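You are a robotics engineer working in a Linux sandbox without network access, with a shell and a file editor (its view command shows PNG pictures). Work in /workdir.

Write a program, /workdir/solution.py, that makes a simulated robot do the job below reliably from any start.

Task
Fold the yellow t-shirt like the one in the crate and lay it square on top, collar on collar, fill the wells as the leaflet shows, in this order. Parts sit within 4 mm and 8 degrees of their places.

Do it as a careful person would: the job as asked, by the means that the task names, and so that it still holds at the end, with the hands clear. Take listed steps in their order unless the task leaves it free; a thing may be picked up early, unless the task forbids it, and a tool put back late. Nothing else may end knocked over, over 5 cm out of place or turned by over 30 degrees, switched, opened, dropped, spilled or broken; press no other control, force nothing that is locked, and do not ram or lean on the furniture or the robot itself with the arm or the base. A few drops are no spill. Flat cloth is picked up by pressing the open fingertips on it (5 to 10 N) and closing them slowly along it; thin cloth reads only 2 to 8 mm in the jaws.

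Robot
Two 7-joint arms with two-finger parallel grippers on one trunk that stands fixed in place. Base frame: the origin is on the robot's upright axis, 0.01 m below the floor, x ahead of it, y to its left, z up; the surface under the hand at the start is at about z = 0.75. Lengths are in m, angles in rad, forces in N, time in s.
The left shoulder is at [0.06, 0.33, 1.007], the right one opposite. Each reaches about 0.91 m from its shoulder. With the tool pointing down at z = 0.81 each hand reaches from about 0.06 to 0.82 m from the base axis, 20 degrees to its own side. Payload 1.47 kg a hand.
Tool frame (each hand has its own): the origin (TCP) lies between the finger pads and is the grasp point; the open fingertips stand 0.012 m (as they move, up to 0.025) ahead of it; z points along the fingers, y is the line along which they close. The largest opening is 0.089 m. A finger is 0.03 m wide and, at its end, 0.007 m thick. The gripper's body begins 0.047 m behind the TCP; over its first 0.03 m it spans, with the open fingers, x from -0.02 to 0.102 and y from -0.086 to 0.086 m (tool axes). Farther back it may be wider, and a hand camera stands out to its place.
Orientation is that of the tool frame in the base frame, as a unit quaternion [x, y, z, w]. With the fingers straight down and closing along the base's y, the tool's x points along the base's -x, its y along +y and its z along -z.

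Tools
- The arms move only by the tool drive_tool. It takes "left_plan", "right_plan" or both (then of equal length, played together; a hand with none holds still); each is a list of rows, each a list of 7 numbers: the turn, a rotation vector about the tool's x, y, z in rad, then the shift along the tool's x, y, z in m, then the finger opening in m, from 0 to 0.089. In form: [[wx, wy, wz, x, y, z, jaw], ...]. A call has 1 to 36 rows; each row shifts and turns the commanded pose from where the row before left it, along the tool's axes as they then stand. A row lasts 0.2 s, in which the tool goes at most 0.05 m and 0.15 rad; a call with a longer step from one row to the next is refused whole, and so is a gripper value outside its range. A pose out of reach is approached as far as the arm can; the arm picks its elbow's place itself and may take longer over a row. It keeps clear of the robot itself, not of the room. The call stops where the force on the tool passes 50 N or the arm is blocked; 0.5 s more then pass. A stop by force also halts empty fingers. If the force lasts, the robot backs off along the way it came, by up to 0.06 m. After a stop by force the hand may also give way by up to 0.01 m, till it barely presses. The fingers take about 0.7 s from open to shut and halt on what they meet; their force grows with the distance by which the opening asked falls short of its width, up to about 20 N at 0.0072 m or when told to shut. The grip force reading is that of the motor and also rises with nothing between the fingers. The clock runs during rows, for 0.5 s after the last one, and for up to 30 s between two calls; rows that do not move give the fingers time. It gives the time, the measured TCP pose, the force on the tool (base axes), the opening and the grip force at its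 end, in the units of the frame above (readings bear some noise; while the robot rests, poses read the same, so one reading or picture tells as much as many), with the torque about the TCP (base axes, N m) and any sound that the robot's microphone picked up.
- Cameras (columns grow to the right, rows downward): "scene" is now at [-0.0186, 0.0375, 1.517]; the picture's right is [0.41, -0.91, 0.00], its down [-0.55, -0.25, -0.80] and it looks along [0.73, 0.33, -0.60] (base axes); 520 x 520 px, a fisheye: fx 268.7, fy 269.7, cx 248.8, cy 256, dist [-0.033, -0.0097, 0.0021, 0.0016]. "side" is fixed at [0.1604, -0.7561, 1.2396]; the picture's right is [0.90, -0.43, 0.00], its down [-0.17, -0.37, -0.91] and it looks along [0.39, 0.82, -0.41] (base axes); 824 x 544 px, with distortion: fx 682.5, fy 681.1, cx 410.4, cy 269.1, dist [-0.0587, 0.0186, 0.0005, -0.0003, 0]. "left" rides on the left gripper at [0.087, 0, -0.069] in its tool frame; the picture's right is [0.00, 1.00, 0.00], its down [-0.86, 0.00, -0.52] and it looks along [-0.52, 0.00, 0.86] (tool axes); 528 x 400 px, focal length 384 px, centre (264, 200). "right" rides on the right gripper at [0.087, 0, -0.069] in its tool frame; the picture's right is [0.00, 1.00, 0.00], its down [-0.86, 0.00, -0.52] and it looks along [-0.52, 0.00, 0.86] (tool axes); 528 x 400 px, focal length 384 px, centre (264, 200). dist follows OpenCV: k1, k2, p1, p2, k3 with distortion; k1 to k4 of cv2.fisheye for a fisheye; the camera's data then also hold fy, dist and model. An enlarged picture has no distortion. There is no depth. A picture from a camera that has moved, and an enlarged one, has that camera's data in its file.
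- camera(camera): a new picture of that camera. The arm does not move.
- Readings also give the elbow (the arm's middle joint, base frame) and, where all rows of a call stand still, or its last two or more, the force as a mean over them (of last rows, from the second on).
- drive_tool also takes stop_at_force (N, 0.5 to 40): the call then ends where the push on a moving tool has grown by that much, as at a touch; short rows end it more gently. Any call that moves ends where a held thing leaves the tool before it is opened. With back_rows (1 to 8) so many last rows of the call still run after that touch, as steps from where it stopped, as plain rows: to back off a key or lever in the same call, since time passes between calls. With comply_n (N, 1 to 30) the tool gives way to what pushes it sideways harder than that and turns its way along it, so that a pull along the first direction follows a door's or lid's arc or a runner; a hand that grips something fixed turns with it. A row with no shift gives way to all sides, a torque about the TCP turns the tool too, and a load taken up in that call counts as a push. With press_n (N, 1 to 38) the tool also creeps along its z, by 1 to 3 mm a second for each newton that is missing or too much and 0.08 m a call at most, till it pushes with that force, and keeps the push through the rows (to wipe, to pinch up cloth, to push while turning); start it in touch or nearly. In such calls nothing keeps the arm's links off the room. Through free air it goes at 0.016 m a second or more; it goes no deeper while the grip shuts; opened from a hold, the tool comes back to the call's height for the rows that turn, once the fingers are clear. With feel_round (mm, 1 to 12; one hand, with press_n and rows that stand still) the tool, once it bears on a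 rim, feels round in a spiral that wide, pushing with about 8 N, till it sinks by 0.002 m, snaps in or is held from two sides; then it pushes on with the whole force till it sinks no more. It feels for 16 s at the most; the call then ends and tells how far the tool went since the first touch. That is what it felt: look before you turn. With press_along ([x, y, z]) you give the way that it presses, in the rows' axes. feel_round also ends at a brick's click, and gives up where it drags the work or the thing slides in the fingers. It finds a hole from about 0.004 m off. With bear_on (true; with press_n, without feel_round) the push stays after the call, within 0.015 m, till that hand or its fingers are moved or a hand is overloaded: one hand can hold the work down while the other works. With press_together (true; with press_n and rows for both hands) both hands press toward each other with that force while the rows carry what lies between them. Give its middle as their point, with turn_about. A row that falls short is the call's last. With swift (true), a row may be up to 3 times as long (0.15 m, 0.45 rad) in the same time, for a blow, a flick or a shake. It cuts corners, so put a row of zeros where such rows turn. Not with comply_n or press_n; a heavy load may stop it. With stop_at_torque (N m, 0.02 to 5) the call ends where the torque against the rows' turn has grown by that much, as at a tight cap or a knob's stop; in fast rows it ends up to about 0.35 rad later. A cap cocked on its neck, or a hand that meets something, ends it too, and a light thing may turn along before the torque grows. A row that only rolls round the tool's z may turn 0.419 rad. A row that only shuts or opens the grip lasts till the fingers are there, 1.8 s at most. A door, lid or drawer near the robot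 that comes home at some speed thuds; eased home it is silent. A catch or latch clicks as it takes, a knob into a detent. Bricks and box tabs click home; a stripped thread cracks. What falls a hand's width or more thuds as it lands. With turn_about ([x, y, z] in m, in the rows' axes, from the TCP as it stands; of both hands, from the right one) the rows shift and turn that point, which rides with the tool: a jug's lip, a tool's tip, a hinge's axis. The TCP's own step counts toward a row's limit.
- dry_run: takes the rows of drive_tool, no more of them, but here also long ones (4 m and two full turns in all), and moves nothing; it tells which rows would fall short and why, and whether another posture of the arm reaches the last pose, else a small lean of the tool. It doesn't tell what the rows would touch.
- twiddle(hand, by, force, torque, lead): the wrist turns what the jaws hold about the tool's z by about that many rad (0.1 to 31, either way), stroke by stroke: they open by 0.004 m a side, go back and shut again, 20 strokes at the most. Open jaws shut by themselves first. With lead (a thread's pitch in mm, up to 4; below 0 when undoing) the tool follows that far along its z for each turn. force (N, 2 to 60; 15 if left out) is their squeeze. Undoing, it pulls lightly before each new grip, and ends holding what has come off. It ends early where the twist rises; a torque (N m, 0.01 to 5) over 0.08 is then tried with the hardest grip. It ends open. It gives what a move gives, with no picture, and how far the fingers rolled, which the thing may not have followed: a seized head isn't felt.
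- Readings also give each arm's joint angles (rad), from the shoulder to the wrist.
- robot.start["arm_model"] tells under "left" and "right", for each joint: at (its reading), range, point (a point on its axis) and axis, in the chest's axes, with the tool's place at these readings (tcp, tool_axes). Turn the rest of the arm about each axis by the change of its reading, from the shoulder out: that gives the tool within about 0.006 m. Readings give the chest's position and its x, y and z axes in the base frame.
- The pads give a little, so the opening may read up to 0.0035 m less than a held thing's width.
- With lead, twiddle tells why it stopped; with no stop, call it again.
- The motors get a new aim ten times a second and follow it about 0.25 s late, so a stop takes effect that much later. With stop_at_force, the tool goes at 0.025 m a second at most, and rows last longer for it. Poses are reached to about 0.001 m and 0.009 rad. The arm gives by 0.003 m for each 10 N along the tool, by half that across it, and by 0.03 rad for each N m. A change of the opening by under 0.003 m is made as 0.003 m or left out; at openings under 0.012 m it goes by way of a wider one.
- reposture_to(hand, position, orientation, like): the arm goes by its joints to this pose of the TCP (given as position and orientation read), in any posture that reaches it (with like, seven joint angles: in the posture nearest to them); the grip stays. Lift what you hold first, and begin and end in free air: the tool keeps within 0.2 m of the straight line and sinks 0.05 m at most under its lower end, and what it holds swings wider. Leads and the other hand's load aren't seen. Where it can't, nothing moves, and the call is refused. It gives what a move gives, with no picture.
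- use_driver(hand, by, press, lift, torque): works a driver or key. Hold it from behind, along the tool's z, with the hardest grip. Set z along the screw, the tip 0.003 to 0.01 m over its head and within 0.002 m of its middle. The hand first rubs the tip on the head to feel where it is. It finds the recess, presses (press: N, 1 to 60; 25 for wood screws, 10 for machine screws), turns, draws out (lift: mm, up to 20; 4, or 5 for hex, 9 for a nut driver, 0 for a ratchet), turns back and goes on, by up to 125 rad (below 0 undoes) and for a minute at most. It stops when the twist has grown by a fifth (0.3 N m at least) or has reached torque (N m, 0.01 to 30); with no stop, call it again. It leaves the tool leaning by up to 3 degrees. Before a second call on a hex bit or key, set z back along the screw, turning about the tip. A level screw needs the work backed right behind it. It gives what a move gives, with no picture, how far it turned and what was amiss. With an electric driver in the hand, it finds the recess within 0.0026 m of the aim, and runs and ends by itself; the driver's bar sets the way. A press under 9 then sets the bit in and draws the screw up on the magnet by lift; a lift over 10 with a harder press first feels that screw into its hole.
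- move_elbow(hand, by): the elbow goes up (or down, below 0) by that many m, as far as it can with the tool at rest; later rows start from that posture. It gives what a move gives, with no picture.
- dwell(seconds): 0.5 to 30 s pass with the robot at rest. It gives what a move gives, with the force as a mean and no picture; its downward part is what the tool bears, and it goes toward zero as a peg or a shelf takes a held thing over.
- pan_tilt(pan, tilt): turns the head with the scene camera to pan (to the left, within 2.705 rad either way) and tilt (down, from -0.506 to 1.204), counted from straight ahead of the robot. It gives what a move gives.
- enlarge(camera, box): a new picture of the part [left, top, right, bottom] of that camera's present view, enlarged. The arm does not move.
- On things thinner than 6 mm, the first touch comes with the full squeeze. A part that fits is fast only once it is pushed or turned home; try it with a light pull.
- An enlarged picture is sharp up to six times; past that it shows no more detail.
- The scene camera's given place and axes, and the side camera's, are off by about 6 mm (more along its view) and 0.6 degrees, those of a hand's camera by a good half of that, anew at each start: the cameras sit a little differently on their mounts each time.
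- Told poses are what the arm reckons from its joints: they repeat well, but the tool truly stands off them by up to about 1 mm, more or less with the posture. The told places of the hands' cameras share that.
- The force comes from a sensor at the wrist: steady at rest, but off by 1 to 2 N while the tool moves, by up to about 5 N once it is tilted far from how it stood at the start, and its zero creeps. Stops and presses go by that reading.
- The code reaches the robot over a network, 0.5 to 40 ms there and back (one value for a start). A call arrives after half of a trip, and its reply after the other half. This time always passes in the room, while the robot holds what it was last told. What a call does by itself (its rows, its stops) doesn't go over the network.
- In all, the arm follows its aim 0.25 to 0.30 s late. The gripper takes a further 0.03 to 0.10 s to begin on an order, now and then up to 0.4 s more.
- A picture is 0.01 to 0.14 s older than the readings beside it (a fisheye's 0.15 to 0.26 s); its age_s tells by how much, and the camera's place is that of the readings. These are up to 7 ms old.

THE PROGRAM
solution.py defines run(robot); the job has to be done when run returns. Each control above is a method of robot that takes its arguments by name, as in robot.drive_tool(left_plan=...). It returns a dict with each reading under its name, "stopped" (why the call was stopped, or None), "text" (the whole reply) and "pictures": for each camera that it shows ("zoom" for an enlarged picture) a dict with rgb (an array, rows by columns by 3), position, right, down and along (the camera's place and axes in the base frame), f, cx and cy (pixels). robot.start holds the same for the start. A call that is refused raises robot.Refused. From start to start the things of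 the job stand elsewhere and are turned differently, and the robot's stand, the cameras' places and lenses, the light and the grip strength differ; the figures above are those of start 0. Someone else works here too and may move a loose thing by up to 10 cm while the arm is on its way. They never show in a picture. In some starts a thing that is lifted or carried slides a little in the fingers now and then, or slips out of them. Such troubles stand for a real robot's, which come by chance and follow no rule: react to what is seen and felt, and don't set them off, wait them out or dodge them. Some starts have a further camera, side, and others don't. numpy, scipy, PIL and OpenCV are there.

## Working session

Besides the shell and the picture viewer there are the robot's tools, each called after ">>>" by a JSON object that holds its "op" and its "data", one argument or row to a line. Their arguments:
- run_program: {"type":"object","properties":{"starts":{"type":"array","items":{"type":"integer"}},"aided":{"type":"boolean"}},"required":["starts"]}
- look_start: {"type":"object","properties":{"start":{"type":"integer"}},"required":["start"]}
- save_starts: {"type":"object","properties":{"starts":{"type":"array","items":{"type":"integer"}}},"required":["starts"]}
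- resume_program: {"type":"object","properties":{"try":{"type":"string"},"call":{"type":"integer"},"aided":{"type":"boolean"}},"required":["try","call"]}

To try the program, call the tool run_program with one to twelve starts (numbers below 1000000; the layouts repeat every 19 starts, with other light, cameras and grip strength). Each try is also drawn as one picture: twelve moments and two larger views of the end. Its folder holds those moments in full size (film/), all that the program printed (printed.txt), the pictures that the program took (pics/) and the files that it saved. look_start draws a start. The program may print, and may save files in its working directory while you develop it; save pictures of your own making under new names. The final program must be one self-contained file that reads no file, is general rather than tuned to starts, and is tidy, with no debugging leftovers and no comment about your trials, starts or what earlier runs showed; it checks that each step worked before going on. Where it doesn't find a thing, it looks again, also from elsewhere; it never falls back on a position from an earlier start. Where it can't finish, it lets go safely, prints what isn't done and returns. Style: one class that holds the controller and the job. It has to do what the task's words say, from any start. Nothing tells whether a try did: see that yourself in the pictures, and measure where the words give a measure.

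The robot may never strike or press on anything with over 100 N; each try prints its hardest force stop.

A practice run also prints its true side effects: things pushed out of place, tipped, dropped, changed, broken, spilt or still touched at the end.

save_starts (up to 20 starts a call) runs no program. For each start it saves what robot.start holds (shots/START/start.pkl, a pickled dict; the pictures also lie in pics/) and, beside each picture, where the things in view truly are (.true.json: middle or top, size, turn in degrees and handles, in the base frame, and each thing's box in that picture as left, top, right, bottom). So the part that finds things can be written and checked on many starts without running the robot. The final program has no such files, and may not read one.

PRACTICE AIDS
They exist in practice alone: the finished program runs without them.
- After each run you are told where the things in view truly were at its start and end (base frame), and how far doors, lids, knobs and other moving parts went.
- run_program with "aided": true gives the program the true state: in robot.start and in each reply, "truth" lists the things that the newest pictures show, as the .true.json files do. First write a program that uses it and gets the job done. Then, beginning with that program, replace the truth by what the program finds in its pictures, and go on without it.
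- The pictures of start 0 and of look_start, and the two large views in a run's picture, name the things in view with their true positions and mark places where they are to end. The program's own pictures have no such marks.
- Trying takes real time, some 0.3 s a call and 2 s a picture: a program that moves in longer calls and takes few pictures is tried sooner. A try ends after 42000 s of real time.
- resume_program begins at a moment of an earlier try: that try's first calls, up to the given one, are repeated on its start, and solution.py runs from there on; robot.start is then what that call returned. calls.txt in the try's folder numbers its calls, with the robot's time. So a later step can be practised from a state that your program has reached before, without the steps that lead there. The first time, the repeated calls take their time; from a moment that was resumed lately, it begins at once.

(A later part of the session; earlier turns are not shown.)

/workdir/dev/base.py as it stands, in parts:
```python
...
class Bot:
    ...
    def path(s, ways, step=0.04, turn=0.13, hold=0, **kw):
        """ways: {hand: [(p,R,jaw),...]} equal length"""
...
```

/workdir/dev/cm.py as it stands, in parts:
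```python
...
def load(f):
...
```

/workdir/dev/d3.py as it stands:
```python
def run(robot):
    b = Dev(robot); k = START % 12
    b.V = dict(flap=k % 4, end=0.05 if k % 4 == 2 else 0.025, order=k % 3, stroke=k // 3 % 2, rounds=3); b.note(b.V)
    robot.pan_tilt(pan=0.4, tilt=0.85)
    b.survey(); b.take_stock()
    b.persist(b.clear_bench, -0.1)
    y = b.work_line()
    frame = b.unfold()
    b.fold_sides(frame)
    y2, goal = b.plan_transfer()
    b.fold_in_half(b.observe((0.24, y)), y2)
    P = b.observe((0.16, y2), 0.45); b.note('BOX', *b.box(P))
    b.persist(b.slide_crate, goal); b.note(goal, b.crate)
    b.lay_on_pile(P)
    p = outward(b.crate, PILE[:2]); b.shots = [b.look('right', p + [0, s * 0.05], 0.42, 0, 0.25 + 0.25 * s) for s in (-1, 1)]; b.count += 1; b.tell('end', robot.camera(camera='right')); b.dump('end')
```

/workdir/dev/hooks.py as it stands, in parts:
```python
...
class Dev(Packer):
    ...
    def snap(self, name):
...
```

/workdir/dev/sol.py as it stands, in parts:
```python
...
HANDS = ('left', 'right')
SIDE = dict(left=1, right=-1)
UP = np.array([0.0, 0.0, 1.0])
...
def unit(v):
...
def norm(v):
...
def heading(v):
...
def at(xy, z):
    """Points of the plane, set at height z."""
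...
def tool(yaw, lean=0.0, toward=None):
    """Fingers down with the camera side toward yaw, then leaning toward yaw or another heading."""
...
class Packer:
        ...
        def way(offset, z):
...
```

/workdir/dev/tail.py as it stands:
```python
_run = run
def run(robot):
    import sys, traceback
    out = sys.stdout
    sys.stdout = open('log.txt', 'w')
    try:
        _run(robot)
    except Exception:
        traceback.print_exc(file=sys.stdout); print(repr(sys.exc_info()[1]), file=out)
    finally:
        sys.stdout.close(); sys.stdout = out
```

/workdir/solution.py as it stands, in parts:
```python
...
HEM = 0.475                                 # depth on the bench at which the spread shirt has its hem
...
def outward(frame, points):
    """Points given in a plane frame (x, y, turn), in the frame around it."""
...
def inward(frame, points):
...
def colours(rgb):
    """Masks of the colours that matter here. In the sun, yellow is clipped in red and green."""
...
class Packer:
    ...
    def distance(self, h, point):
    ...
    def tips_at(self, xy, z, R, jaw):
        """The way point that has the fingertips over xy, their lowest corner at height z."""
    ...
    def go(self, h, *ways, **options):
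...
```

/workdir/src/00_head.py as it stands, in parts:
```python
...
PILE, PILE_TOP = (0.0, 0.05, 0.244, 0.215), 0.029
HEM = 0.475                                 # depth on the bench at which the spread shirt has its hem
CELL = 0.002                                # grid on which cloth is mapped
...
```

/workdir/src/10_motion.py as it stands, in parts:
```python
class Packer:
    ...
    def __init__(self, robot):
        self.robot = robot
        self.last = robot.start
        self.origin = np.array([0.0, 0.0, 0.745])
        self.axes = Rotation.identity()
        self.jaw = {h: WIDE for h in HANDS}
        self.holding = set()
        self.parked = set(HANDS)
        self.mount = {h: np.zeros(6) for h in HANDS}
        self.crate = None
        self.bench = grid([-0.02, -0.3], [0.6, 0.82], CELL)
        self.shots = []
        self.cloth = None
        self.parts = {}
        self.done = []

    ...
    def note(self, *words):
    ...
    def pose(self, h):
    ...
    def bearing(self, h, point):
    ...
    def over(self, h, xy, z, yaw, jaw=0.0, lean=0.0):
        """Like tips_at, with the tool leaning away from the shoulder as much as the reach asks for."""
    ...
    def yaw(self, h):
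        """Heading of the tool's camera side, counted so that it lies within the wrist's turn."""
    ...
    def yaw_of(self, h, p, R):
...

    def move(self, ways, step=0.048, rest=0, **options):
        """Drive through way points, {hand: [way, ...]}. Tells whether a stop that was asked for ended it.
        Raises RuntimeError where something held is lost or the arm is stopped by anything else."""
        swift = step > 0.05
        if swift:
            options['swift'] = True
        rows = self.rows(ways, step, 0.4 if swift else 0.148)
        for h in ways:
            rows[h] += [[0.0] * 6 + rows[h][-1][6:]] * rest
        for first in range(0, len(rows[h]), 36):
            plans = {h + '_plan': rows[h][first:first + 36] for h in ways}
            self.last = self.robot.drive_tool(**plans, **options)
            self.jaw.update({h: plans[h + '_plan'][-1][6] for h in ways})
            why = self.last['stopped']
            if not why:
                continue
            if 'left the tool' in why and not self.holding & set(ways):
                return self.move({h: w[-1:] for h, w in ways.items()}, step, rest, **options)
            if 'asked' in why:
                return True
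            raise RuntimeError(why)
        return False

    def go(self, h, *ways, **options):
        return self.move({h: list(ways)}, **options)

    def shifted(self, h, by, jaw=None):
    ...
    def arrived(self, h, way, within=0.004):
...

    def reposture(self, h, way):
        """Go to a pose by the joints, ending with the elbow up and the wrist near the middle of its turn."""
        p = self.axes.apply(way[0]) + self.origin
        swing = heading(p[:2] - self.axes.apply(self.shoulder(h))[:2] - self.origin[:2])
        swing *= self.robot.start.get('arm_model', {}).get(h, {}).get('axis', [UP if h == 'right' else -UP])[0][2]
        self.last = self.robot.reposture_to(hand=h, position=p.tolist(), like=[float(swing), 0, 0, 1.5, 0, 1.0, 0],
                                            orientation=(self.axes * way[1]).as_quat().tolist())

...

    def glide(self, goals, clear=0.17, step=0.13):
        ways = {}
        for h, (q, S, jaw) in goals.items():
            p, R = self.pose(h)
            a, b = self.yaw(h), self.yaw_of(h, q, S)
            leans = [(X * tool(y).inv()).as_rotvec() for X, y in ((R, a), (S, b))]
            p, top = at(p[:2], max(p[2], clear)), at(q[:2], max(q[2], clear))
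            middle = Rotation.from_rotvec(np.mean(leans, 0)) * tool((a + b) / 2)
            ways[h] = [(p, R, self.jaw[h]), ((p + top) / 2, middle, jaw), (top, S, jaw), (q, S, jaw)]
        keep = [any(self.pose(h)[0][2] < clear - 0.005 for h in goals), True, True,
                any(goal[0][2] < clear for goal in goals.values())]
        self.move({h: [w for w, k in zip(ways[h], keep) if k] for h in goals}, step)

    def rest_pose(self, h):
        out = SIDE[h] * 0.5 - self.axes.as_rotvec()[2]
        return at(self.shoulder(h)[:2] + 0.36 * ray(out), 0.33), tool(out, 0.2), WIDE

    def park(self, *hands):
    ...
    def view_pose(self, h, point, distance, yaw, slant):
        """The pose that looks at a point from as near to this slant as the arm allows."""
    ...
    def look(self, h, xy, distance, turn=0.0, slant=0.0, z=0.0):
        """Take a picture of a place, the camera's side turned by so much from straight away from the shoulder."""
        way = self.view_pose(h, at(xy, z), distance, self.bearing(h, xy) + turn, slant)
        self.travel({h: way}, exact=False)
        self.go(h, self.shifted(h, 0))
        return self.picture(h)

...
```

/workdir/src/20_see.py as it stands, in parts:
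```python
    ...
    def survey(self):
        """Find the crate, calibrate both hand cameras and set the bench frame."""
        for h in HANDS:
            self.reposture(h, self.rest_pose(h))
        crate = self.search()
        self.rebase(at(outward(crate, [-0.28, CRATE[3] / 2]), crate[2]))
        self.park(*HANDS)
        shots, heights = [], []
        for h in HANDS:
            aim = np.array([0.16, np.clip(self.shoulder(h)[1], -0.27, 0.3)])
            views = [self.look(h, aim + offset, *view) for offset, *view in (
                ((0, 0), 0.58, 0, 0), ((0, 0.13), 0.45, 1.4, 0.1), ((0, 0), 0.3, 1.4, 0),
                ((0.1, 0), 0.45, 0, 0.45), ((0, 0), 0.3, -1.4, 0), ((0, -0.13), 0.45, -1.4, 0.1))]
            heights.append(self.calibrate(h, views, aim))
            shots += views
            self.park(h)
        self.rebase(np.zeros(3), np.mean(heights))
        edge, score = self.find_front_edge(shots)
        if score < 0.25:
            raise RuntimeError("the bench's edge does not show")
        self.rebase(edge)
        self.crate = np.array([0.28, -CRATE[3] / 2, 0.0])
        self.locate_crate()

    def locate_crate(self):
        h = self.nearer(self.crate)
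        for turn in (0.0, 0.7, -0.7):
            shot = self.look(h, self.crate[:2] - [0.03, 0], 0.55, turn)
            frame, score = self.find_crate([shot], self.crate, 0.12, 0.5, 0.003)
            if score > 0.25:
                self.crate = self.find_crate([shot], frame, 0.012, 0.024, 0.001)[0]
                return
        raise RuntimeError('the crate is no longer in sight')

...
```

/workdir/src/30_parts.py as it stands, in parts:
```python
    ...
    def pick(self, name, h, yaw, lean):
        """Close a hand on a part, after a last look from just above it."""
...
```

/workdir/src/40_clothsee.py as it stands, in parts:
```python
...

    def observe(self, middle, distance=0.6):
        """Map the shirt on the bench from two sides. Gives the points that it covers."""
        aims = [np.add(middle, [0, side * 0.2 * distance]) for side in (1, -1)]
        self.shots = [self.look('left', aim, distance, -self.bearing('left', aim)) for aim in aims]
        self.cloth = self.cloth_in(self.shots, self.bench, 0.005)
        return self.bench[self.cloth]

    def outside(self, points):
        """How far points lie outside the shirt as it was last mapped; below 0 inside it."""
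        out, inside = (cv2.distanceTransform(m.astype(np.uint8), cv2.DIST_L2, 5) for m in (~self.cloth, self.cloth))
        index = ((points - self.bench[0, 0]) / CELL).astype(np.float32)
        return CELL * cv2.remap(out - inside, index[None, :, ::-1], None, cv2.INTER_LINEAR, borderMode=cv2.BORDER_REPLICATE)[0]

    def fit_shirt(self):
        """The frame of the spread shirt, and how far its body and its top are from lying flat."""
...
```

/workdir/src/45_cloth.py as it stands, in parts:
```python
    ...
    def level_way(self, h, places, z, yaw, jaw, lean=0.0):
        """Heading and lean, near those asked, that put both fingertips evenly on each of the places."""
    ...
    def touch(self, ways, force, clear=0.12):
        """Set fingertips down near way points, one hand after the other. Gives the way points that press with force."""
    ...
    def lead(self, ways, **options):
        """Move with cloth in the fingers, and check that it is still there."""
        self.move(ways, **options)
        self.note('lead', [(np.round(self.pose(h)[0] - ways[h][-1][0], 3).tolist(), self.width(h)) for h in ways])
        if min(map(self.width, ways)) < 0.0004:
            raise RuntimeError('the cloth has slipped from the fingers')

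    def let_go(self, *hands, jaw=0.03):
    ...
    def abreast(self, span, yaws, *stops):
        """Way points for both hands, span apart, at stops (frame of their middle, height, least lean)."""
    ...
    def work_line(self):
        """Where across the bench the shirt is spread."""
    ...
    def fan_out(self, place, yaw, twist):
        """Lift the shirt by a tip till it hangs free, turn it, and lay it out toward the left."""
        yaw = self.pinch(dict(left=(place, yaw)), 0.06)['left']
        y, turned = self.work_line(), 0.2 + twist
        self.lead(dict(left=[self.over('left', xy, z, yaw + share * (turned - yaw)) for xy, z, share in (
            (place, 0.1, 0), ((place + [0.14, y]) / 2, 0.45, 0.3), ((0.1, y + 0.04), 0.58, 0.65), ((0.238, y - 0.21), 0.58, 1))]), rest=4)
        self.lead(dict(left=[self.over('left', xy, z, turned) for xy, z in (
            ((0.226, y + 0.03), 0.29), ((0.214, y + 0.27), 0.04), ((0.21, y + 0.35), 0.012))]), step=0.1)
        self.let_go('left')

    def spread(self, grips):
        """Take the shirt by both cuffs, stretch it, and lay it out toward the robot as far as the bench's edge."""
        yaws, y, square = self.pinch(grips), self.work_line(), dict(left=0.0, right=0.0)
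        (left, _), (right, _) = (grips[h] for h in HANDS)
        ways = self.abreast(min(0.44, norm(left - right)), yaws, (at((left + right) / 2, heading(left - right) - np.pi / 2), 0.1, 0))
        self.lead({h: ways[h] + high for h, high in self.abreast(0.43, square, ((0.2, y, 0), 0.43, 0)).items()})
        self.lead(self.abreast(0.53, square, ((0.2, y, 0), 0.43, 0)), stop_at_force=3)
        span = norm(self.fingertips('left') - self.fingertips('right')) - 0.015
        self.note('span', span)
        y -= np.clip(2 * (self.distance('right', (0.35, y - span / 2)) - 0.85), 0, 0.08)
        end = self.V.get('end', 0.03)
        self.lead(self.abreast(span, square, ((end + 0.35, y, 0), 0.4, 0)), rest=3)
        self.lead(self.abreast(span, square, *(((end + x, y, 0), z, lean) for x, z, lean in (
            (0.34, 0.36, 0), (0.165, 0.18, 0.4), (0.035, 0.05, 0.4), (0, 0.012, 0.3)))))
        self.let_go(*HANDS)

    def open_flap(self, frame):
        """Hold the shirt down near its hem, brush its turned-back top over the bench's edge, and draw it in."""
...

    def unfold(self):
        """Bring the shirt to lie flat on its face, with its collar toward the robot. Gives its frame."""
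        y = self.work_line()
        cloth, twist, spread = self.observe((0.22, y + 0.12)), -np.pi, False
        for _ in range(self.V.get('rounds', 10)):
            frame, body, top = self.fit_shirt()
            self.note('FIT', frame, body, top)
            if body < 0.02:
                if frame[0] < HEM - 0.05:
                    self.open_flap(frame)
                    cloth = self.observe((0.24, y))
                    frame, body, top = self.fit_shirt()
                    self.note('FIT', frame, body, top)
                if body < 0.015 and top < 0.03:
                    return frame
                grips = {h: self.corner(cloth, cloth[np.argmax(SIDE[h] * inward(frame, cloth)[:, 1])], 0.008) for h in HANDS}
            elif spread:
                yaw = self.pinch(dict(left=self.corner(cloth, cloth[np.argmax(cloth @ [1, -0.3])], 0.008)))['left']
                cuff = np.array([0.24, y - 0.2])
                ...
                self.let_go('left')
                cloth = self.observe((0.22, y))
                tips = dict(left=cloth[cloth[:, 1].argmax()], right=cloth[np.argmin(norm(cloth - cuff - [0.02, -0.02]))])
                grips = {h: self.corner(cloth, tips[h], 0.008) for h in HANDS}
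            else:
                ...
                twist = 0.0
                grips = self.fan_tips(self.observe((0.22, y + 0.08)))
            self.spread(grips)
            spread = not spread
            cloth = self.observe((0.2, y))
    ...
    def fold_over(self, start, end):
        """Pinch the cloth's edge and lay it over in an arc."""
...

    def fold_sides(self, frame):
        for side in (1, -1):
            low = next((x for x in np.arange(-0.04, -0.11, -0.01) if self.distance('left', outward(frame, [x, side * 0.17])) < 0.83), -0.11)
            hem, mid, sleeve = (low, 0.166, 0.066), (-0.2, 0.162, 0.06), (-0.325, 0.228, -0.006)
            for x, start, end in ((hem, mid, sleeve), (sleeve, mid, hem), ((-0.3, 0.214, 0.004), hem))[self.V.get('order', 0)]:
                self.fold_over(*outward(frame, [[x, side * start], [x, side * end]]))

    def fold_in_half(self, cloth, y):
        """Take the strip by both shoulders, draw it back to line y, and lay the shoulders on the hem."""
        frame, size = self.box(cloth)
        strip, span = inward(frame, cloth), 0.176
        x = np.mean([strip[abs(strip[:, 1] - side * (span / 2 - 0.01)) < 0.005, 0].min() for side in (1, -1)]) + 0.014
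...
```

View /workdir/tmp/a.png

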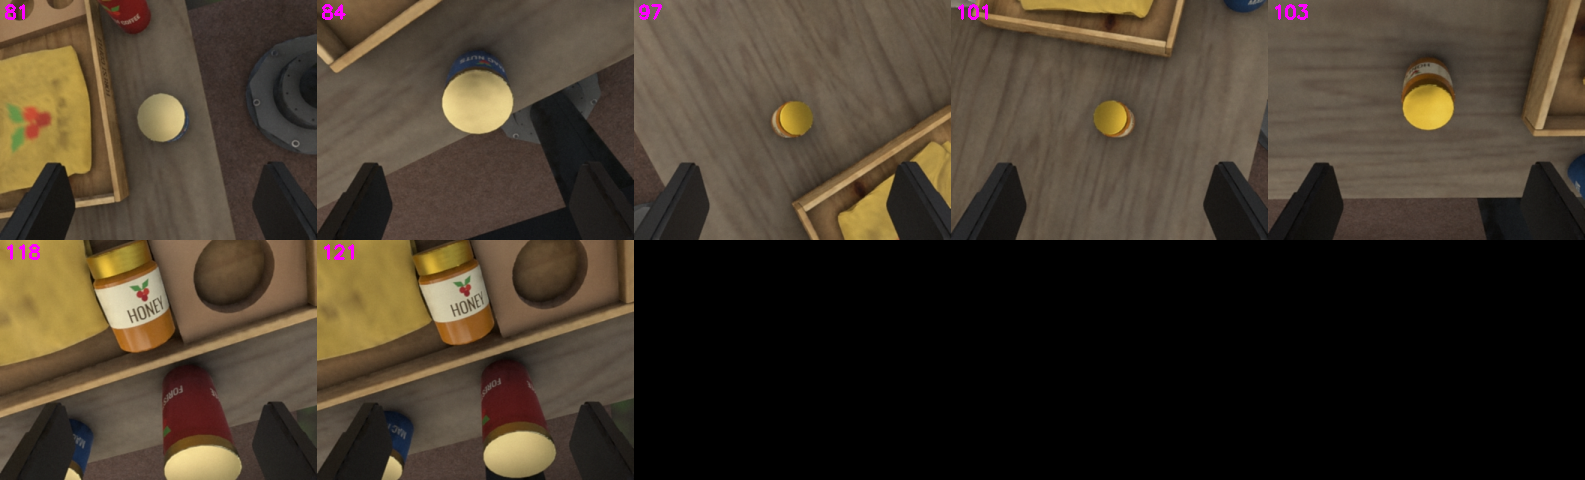

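```bash
cd /workdir
python - <<'E'
s=open('/workdir/src/10_motion.py').read()
a=s.index('    def reposture');b=s.index('    def glide')
s=s[:a]+'''    def posture(self, h, way):
        """Joint angles that reach a way point with the elbow up and the forearm hardly rolled."""
        arm = self.model[h]
        goal = self.axes.apply(way[0]) + self.origin - self.last['chest position']

        def misses(angles):
            p, R = np.array(arm['tcp']), Rotation.from_matrix(np.transpose(arm['tool_axes']))
            for point, axis, by in reversed(list(zip(arm['point'], arm['axis'], angles - arm['at']))):
                turn = Rotation.from_rotvec(by * unit(axis))
                p, R = point + turn.apply(p - point), turn * R
            return [*p - goal, *0.3 * ((self.axes * way[1]).inv() * R).as_rotvec(), 0.01 * angles[2], 0.006 * angles[4]]

        swing, roll = heading(goal - arm['point'][0]), self.bearing(h, way[0]) - self.yaw_of(h, *way[:2])
        guess = [-SIDE[h] * swing, 0.2, 0, 1.6, 0, 0.8, -SIDE[h] * np.clip(roll, -3, 3)]
        return least_squares(misses, guess, bounds=np.transpose(arm['range']), max_nfev=15).x

    def swing(self, h, way):
        """Go toward a way point by the joints wherever a straight move would twist the arm out of its posture."""
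        now, like = self.last[h + '_joint angles'], self.posture(h, way)
        if (min(abs(now[1]), abs(like[1])) > 0.25 and now[1] * like[1] > 0
                and max(abs(now[k] - like[k]) for k in (2, 4)) < 0.9 and abs(now[6] - like[6]) < 4):
            return
        try:
            self.last = self.robot.reposture_to(hand=h, position=(self.axes.apply(way[0]) + self.origin).tolist(),
                                                orientation=(self.axes * way[1]).as_quat().tolist(), like=like.tolist())
        except self.robot.Refused as e:
            self.note('REFUSED', h, e, now, like)
            return
        if self.last['stopped']:
            raise RuntimeError(self.last['stopped'])

    def travel(self, goals, clear=0.17, slack=0.008):
        """Take hands through free air to {hand: way}: up to a clear height, across, and down.
        A hand that has nothing to do is first put aside."""
        for h in set(HANDS) - set(goals) - self.parked - self.holding:
            self.park(h)
        self.parked -= set(goals)
        self.glide(goals, clear)
        if slack < np.inf and not all(self.arrived(h, goal) for h, goal in goals.items()):
            self.move({h: [goal] for h, goal in goals.items()}, rest=1, slack=slack)

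'''+s[b:]
a=s.index('    def glide');b=s.index('    def rest_pose')
s=s[:a]+'''    def glide(self, goals, clear=0.17):
        low = {h: [self.shifted(h, UP * (clear - self.pose(h)[0][2]))] for h in goals if self.pose(h)[0][2] < clear - 0.01}
        if low:
            self.move(low, 0.1, slack=0.05)
        ways = {}
        for h, (q, S, jaw) in goals.items():
            top = at(q[:2], max(q[2], clear))
            self.swing(h, (at(q[:2], max(q[2], 0.18)), S))
            p, R = self.pose(h)
            a, b = self.yaw(h), self.yaw_of(h, q, S)
            leans = [(X * tool(y).inv()).as_rotvec() for X, y in ((R, a), (S, b))]
            middle = Rotation.from_rotvec(np.mean(leans, 0)) * tool((a + b) / 2)
            ways[h] = [((p + top) / 2, middle, jaw), (top, S, jaw), (q, S, jaw)]
        self.move(ways, 0.13, slack=np.inf)

'''+s[b:]
s=s.replace("def move(self, ways, step=0.048, rest=0, **options):","def move(self, ways, step=0.048, rest=0, slack=0.02, **options):")
s=s.replace("Raises RuntimeError where something held is lost or the arm is stopped by anything else.","Raises RuntimeError where something held is lost, or the arm is stopped otherwise or falls short.")
s=s.replace("ways.items()}, step, rest, **options)","ways.items()}, step, rest, slack, **options)")
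s=s.replace('''            raise RuntimeError(why)
        return False''','''            raise RuntimeError(why)
        for h in ways:
            if norm(self.pose(h)[0] - ways[h][-1][0]) > slack:
                self.note('SHORT', h, ways[h][-1][0], self.pose(h)[0], self.last[h + '_joint angles'])
                raise RuntimeError('the %s arm falls short' % h)
        return False''')
s=s.replace("self.travel({h: way}, exact=False)","self.travel({h: way}, slack=np.inf)")
s=s.replace("        self.last = robot.start\n","        self.last = robot.start\n        self.model = robot.start.get('arm_model')\n")
open('/workdir/src/10_motion.py','w').write(s)
s=open('/workdir/src/20_see.py').read()
s=s.replace('''        for h in HANDS:
            self.reposture(h, self.rest_pose(h))
''','''        self.park(*HANDS)
''')
open('/workdir/src/20_see.py','w').write(s)
E
cat > tmp/v.py <<'E'
import sys,time;sys.path.insert(0,'/workdir/dev')
from cm import *
d=pickle.load(open('/workdir/shots/0/start.pkl','rb'))
b=load('runs/023_start240/o03_obs.pkl');b.model=d['arm_model'];b.last=d
t=time.time()
for h in HANDS:
    print(b.posture(h,b.rest_pose(h)), b.posture(h,b.over(h,(0.2,0.15),0.18,0.0)), b.posture(h,b.view_pose(h,np.array([0.2,0.1,0]),0.6,0,0)),b.posture(h,b.pose(h)),d[h+'_joint angles'])
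print(time.time()-t)
E
python tmp/v.py; python - <<'E'
import pickle,glob,numpy as np
for f in sorted(glob.glob('/workdir/shots/*/start.pkl'))[:8]:
    d=pickle.load(open(f,'rb'));print(d['left_joint angles'],d['right_joint angles'],d['left_orientation'],d['left_position'][2],d['right_position'][2])
E
```

```text
[-0.4998 -0.5722 -0.      2.3287  0.      1.1851  0.0001] [0.4864 0.5579 0.     1.3461 0.0001 1.2376 0.4955] [ 0.7453  0.2538 -0.0396  1.1345 -0.3462  1.3416  0.7264] [ 0.2332 -0.3913 -0.178   2.2211 -0.0705  1.3068 -3.0543] [-1.091, -0.658, 0.846, 2.194, 0.48, 1.436, 2.71]
[-0.5    -0.5722 -0.      2.3286  0.0001  1.1853 -0.0002] [0.5879 0.7408 0.     1.0489 0.0001 1.3518 0.5786] [ 0.6953  0.1773 -0.0271  1.2412 -0.3306  1.2938  0.6815] [ 0.6549 -0.2325 -0.      1.8738  0.0001  1.5003 -2.4889] [0.75, -0.234, -0.082, 1.874, -0.019, 1.499, -2.471]
0.1263580322265625
[-1.091, -0.658, 0.846, 2.194, 0.48, 1.436, 2.71] [0.75, -0.234, -0.082, 1.874, -0.019, 1.499, -2.471] [0.0, 1.0, 0.0, 0.0] 1.036 1.1105
[-1.03, -0.634, 0.436, 2.152, 0.253, 1.576, 2.473] [0.653, 0.246, 0.119, 1.545, -0.028, 1.351, -2.367] [0.0, 1.0, 0.0, 0.0] 1.1016 1.0332
[1.038, -0.182, -0.522, 2.068, -0.096, 1.232, -2.587] [1.63, -0.555, -1.244, 2.002, -0.538, 1.368, -2.583] [-0.001, 1.0, 0.0, 0.0] 1.0155 1.014
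[0.246, 0.183, 0.321, 1.632, -0.059, 1.337, -2.566] [1.358, -0.908, -1.011, 2.218, -0.733, 1.531, -2.524] [0.0, 1.0, 0.0, 0.0] 1.0347 1.0078
[0.782, -0.117, -0.045, 1.868, -0.005, 1.391, -2.403] [1.21, -0.86, -0.869, 2.229, -0.621, 1.557, -2.578] [0.0, 1.0, 0.0, 0.0] 1.0718 1.0362
[1.021, -0.372, -0.353, 2.098, -0.127, 1.398, -2.428] [1.145, -0.382, -0.635, 2.059, -0.227, 1.398, -2.555] [0.0, 1.0, 0.0, -0.001] 1.0674 1.0638
[0.866, -0.234, -0.394, 2.14, -0.094, 1.22, -2.628] [1.559, -0.703, -0.892, 2.117, -0.531, 1.522, -2.311] [0.0, 1.0, 0.0, -0.001] 1.0109 1.0546
[0.803, -0.515, -0.415, 2.138, -0.201, 1.484, -2.688] [0.791, -0.258, -0.126, 2.007, -0.031, 1.393, -2.464] [0.0, 1.0, 0.0, 0.0] 1.0847 1.0718
```

```bash
cd /workdir && grep -n "pickle.load" runs/015*/solution.py | head -3; python - <<'E'
s=open('/workdir/src/45_cloth.py').read()
a=s.index("        end = self.V.get('end'");b=s.index('    def unfold')
s=s[:a]+'''        end = self.V.get('end', 0.04)
        if self.print_shows(np.array([0.2, y, 0.36])):
            stops = ((end + 0.165, 0.18, 0.4), (end + 0.035, 0.05, 0.4), (end, 0.012, 0.3))
        else:
            stops = ((0.2, 0.22, 0.4), (0.0, 0.115, 0.2), (0.0, 0.05, 0.2), (0.03, 0.012, 0.2))
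        self.lead(self.abreast(span, square, ((0.385, y, 0), 0.4, 0)), rest=3, slack=0.04)
        self.lead(self.abreast(span, square, *(((x, y, 0), z, lean) for x, z, lean in ((0.375, 0.36, 0), *stops))))
        self.let_go(*HANDS)
        return len(stops) == 3

    def brush_open(self, frame):
        """Hold the shirt down with one hand and brush its turned-back top over the bench's edge with the other."""
        place = outward(frame, [-0.17, -0.085])
        self.go('right', self.touch(dict(right=self.over('right', place, 0.0, self.bearing('right', place), lean=0.8)), 5)['right'])
        self.holding.add('right')
        for y in self.V.get('strokes', (0.06, -0.06)):
            start = outward(frame, [-0.3, y])
            p, R, jaw = self.touch(dict(left=self.tips_at(start, 0.0, tool(np.pi / 2), 0.0)), 2, clear=0.07)['left']
            self.go('left', (p, R, jaw), (p + [-0.04 - start[0], 0.3 * y, 0], R, jaw), step=0.025)
            self.snap('brush')
        self.holding.clear()
        self.move({h: [self.shifted(h, UP * 0.1)] for h in HANDS})

    def draw_in(self, frame):
        """Press open fingertips on the shirt near its hem and slide it square onto the bench."""
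        place, goal = outward(frame, [-0.09, 0]), np.array([HEM - 0.09, max(frame[1], self.work_line() - 0.02)])
        yaw, lean = self.level_way('left', [place, goal], 0.0, 0.0, 0.085)
        way = self.touch(dict(left=self.tips_at(place, 0.0, tool(yaw + frame[2], lean), 0.085)), 7)['left']
        p, R, jaw = self.tips_at(goal, 0.0, tool(yaw, lean), 0.085)
        self.go('left', way, (at(p[:2], way[0][2]), R, jaw), step=0.015, rest=1)
        self.go('left', self.shifted('left', UP * 0.15))

'''+s[b:]
s=s.replace("                    self.open_flap(frame)\n","                    if flap:\n                        self.brush_open(frame)\n                    self.draw_in(frame)\n")
s=s.replace("            self.spread(grips)\n","            flap = self.spread(grips)\n")
s=s.replace("cloth, twist, spread = self.observe((0.22, y + 0.12)), -np.pi, False","cloth, twist, spread, flap = self.observe((0.22, y + 0.12)), -np.pi, False, False")
a=s.index("    def fold_sides");b=s.index('    def fold_in_half')
s=s[:a]+'''    def fold_sides(self, frame):
        for side in (1, -1):
            low = next((x for x in np.arange(-0.06, -0.11, -0.01) if self.distance('left', outward(frame, [x, side * 0.17])) < 0.83), -0.11)
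            hem, tip, cuff = (low, 0.173), (-0.352, 0.258), (-0.31, 0.232)
            for x, width in ((hem, tip), (cuff, hem), (hem, cuff))[self.V.get('order', 0)]:
                shirt = inward(frame, self.bench[self.cloth]) * [1, side]
                edge = shirt[abs(shirt[:, 0] - x) < 0.006, 1].max()
                self.fold_over(*outward(frame, [[x, side * (edge - 0.008)], [x, side * (0.238 - width)]]))
                self.observe((0.24, frame[1]))

'''+s[b:]
s=s.replace("self.width(h)) for h in ways])","self.width(h), np.round(self.last[h + '_joint angles'], 1).tolist()) for h in ways])")
s=s.replace("(0.1, y + 0.04), 0.58","(0.08, y + 0.04), 0.58")
open('/workdir/src/45_cloth.py','w').write(s)
s=open('/workdir/src/40_clothsee.py').read()
s=s.replace('''    def outside(''','''    def print_shows(self, point):
        """Whether the head sees the red of the shirt's print near a point."""
        point = self.axes.apply(point) + self.origin
        way = point - [0, 0, 1.52]
        self.robot.pan_tilt(pan=heading(way), tilt=float(np.arctan2(-way[2], norm(way[:2]))))
        shot = self.robot.enlarge(camera='scene', box=[205, 205, 305, 305])['pictures']['zoom']
        v = np.array([shot['right'], shot['down'], shot['along']]) @ (point - shot['position'])
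        red = np.argwhere(colours(cv2.GaussianBlur(shot['rgb'], (0, 0), 1.5))['red'])[:, ::-1]
        near = norm((red - [shot['cx'], shot['cy']]) * v[2] / shot['f'] - v[:2]) < 0.07
        self.note('print', near.sum() * (v[2] / shot['f']) ** 2 * 1e4)
        return near.sum() * (v[2] / shot['f']) ** 2 > 0.0003

    def outside(''')
open('/workdir/src/40_clothsee.py','w').write(s)
s=open('/workdir/dev/d3.py').read()
s=s.replace("b.fold_in_half(b.observe((0.24, y)), y2)","b.fold_in_half(b.bench[b.cloth], y2)")
s=s.replace("dict(flap=k % 4, end=0.05 if k % 4 == 2 else 0.025,","dict(end=[0.03, 0.055][k % 2], strokes=[(0.06, -0.06), (-0.075, 0.075)][k // 2 % 2],").replace("rounds=3","rounds=4")
open('/workdir/dev/d3.py','w').write(s)
a=s.index("    b.V =");b=s.index("    b.fold_sides")
open('/workdir/dev/d4.py','w').write(s[:a]+'''    b.restore('023_start240/o06_obs.pkl'); b.V = dict(order=2, stroke=1)
    frame = b.fit_shirt()[0]
'''+s[b:])
s=open('/workdir/dev/hooks.py').read()
s=s.replace("    def observe(","""    def restore(self, f):
        self.__dict__.update(pickle.load(open('/workdir/runs/' + f, 'rb')))
        self.model = self.model or pickle.load(open('/workdir/shots/0/start.pkl', 'rb'))['arm_model']
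    def observe(""")
open('/workdir/dev/hooks.py','w').write(s)
E
sh mk.sh dev/hooks.py dev/d4.py dev/tail.py; cat mk.sh
```

```text
369:    b = Bot(robot); d = pickle.load(open('/workdir/runs/%s/s1.pkl' % src, 'rb'))
cd /workdir; cat src/[0-9]*.py > dev/sol.py; cat dev/sol.py "$@" > solution.py; python3 -c "import solution"
```

>>> {"op": "resume_program", "data": {
  "try": "023_start240",
  "call": 140,
  "aided": true
}}

```text
start 240: the program ran to its end; ended at 381 s after 127 calls; force stops 0; side effects: gift crate was pushed out of place; picture: runs/024_start240/film.png
truly, at the start (base frame, m): yellow t-shirt middle [0.57, 0.286, 0.764], its own corners (two of the hem, then the upper outer ends) [[0.511, 0.278, 0.743], [0.548, 0.317, 0.739], [0.571, 0.251, 0.738], [0.606, 0.428, 0.744]], the middle of its top edge [0.618, 0.313, 0.739], 20% lying open; coffee tin middle [0.49, -0.38, 0.785], turned -155.0 degrees; honey jar middle [0.5, -0.262, 0.77], turned 104.0 degrees; nut tin middle [0.483, -0.547, 0.765], turned -76.0 degrees; soap carton middle [0.505, -0.187, 0.772], turned 80.0 degrees; gift crate middle [0.699, -0.308, 0.755], turned -90.0 degrees; folded yellow t-shirt middle [0.696, -0.258, 0.756], turned -90.0 degrees
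truly, at the end (base frame, m): yellow t-shirt middle [0.621, 0.239, 0.75], its own corners (two of the hem, then the upper outer ends) [[0.72, 0.222, 0.749], [0.68, 0.125, 0.755], [0.622, 0.264, 0.746], [0.619, 0.233, 0.747]], the middle of its top edge [0.737, 0.242, 0.756], 29% lying open; coffee tin middle [0.49, -0.38, 0.785], turned -155.0 degrees; honey jar middle [0.5, -0.262, 0.77], turned 104.0 degrees; nut tin middle [0.483, -0.547, 0.765], turned -76.0 degrees; soap carton middle [0.574, -0.563, 0.772], turned 0.0 degrees
RuntimeError('the crate is no longer in sight')
```

```bash
cd /workdir; grep -v -e ' top [a-z]' -e '^  ' -e touch runs/024_start240/log.txt | cut -c1-210; python dev/cm.py 024 all obs,mid:0 4 0.0016 -0.04,-0.04,0.52,0.6
```

```text
[207] pinch {'left': ([0.413, 0.426], [-0.09, 0.25], 0.0032)}
[209] lead [([-0.0, 0.001, -0.003], 0.0032, [0.2, 1.1, -0.0, 1.0, -0.0, 0.8, 0.1])]
[219] TRUE obs 9min [[450, 291, 33], [452, 107, 9], [73, 32, 10], [156, 547, 10], [2, 308, 1]] 0.85 top 0.0331
[227] pinch {'left': ([0.172, 0.538], [-0.09, 0.0], 0.0028)}
[230] lead [([-0.001, 0.001, -0.002], 0.0028, [0.2, 0.5, 0.1, 2.0, -0.1, 0.7, 0.3])]
[241] TRUE obs 10min [[440, 268, 19], [452, 107, 9], [70, 33, 9], [124, 267, 13], [7, 314, 1]] 0.75 top 0.0341
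[247] pinch {'left': ([0.383, 0.112], [-0.09, 0.45], 0.0028)}
[248] lead [([-0.001, -0.0, -0.001], 0.0028, [0.3, 1.0, -0.0, 1.2, -0.2, 0.5, 0.4])]
[259] TRUE obs 11min [[446, 251, 20], [397, 156, 19], [102, 46, 9], [125, 266, 13], [8, 313, 1]] 0.66 top 0.0321
[267] pinch {'left': ([0.127, 0.055], [-0.09, 0.0], 0.0032)}
[269] lead [([0.0, -0.001, -0.001], 0.0032, [0.3, 0.5, 0.0, 2.0, -0.0, 0.7, 0.2])]
[282] TRUE obs 12min [[446, 251, 20], [397, 153, 25], [131, 315, 20], [135, 282, 11], [10, 305, 1]] 0.56 top 0.0361
[282] transfer [0.781  0.3595 0.2   ]
[296] pinch {'left': ([0.037, 0.397], [1.43, 0.0], 0.004), 'right': ([0.012, 0.223], [-1.71, 0.0], 0.0032)}
[301] lead [([-0.001, -0.0, -0.002], 0.004, [0.1, 0.4, -0.1, 1.8, 0.0, 1.0, 1.6]), ([-0.001, -0.002, -0.002], 0.0028, [0.7, 0.9, -0.0, 1.0, 0.0, 1.0, 2.3])]
[301] TRUE mid 14min [[301, 334, 20], [259, 229, 25], [201, 369, 10], [188, 341, 20], [199, 350, 117]] 0.3 top 0.1311
[303] lead [([0.0, 0.0, -0.0], 0.004, [0.0, 0.8, -0.1, 1.4, 0.1, 0.9, 1.5]), ([0.0, -0.0, -0.0], 0.0028, [0.7, 1.1, -0.0, 1.0, 0.0, 0.6, 2.2])]
[320] TRUE obs 15min [[309, 333, 11], [269, 236, 17], [212, 376, 8], [209, 345, 9], [327, 353, 18]] 0.29 top 0.0431
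[320] BOX [ 0.2217  0.3506 -0.08  ] [0.2276 0.2391]
[339] slid False [[-0.3, -2.9, -0.4], [-0.9, -1.8, 1.6]]
Trying again: the crate is no longer in sight
Traceback (most recent call last):
RuntimeError: the crate is no longer in sight

During handling of the above exception, another exception occurred:

Traceback (most recent call last):
RuntimeError: the crate is no longer in sight
```

View /workdir/tmp/a.png

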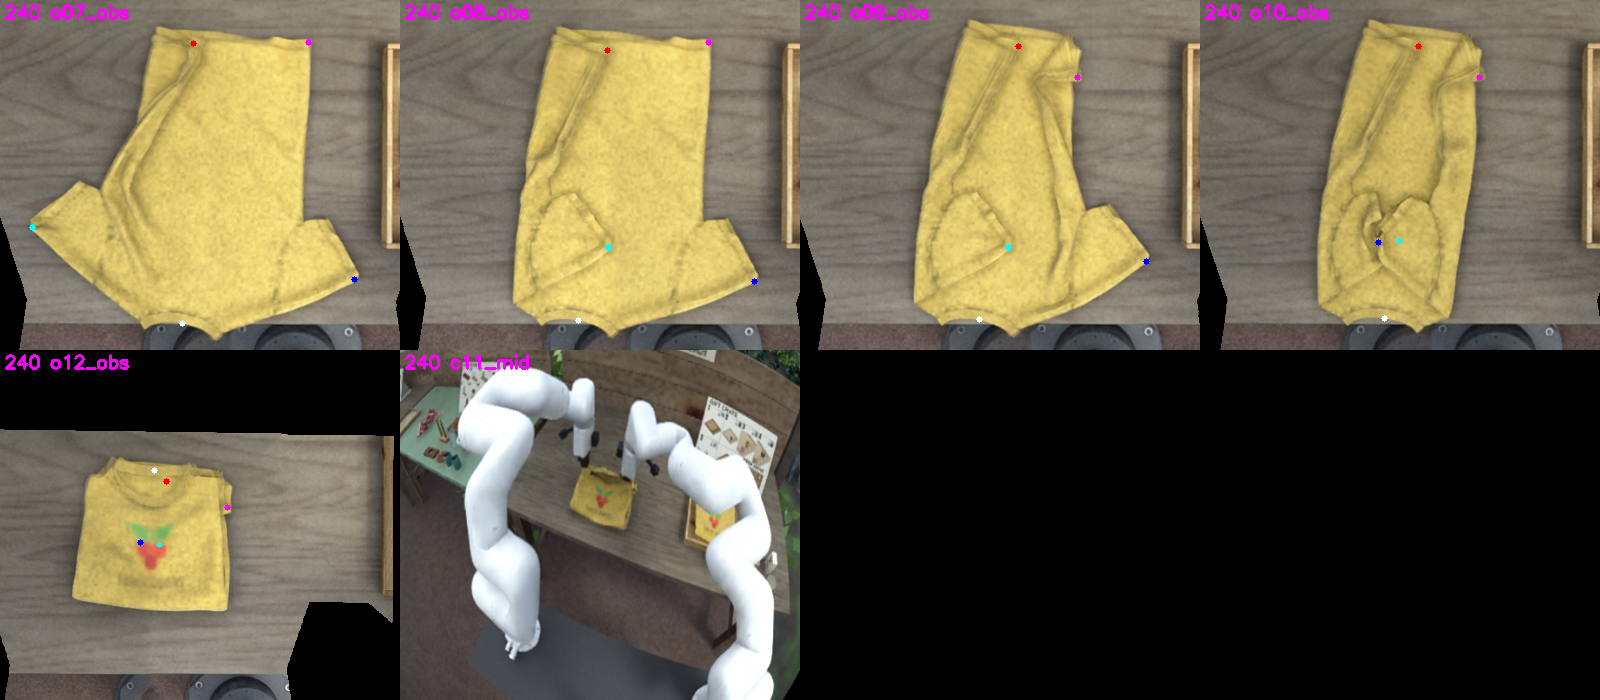

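View /workdir/runs/024_start240/film.png

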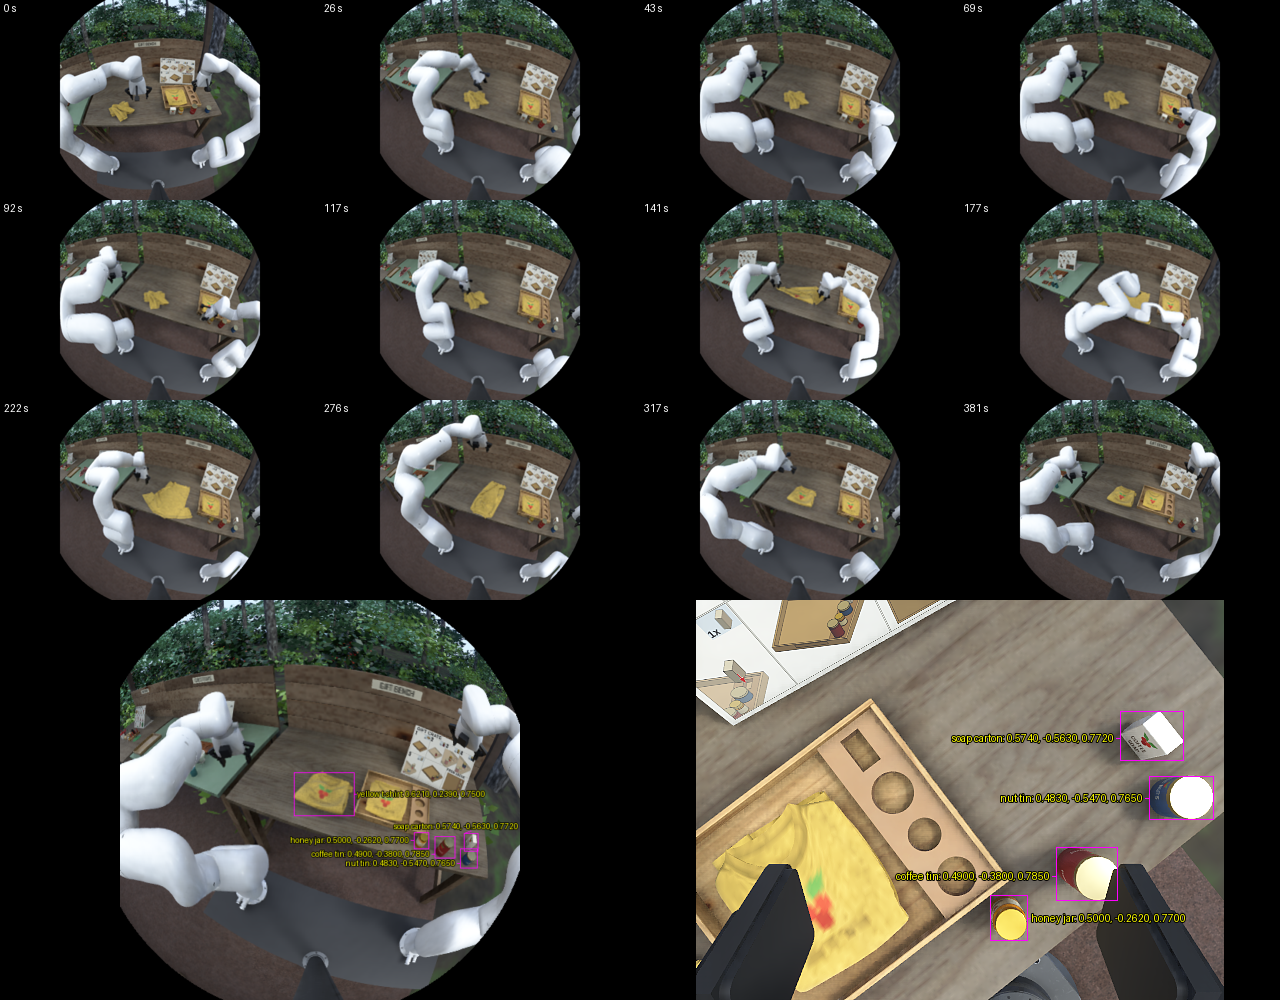

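```bash
cd /workdir
python - <<'E'
def sub(f,*pairs):
    s=open('/workdir/'+f).read()
    for a,b in pairs:
        assert a in s,(f,a)
        s=s.replace(a,b)
    open('/workdir/'+f,'w').write(s)
sub('src/30_parts.py',("            self.locate_crate()\n            if stuck:","            self.crate = self.crate + at((self.pose(h)[0] - ways[h][0][0])[:2], 0.0)\n            self.locate_crate()\n            if stuck:"))
sub('src/20_see.py',("for turn in (0.0, 0.7, -0.7):","for turn, span in ((0.0, 0.12), (0.7, 0.3), (-0.7, 0.3)):"),("self.crate, 0.12, 0.5, 0.003)","self.crate, span, 0.5, 0.003)"))
sub('src/45_cloth.py',("np.arange(-0.06, -0.11, -0.01)","np.arange(-0.025, -0.11, -0.005)"),("< 0.83)","< 0.855)"),("0.238 - width","0.226 - width"))
sub('src/00_head.py',("HEM = 0.475","HEM = 0.470"))
open('/workdir/dev/ed.py','w').write('''def sub(f,*pairs):
    s=open('/workdir/'+f).read()
    for a,b in pairs:
        assert a in s,(f,a)
        s=s.replace(a,b)
    open('/workdir/'+f,'w').write(s)
def put(f,a,b,new):
    s=open('/workdir/'+f).read();i=s.index(a);j=s.index(b,i+1) if b else len(s)
    open('/workdir/'+f,'w').write(s[:i]+new+s[j:])
''')
open('/workdir/dev/pick.py','w').write('''import sys
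lo=int(sys.argv[1]);L=[int(x) for x in sys.argv[2].split(',')]
print([next(s for s in range(lo,lo+229) if s%12==k%12 and s%19==l) for k,l in enumerate(L)])
''')
E
sh mk.sh dev/hooks.py dev/d3.py dev/tail.py; python dev/pick.py 300 12,13,14,15,16,18,0,11,2,3,7,5
```

```text
[468, 469, 470, 471, 472, 341, 342, 391, 344, 345, 406, 347]
```

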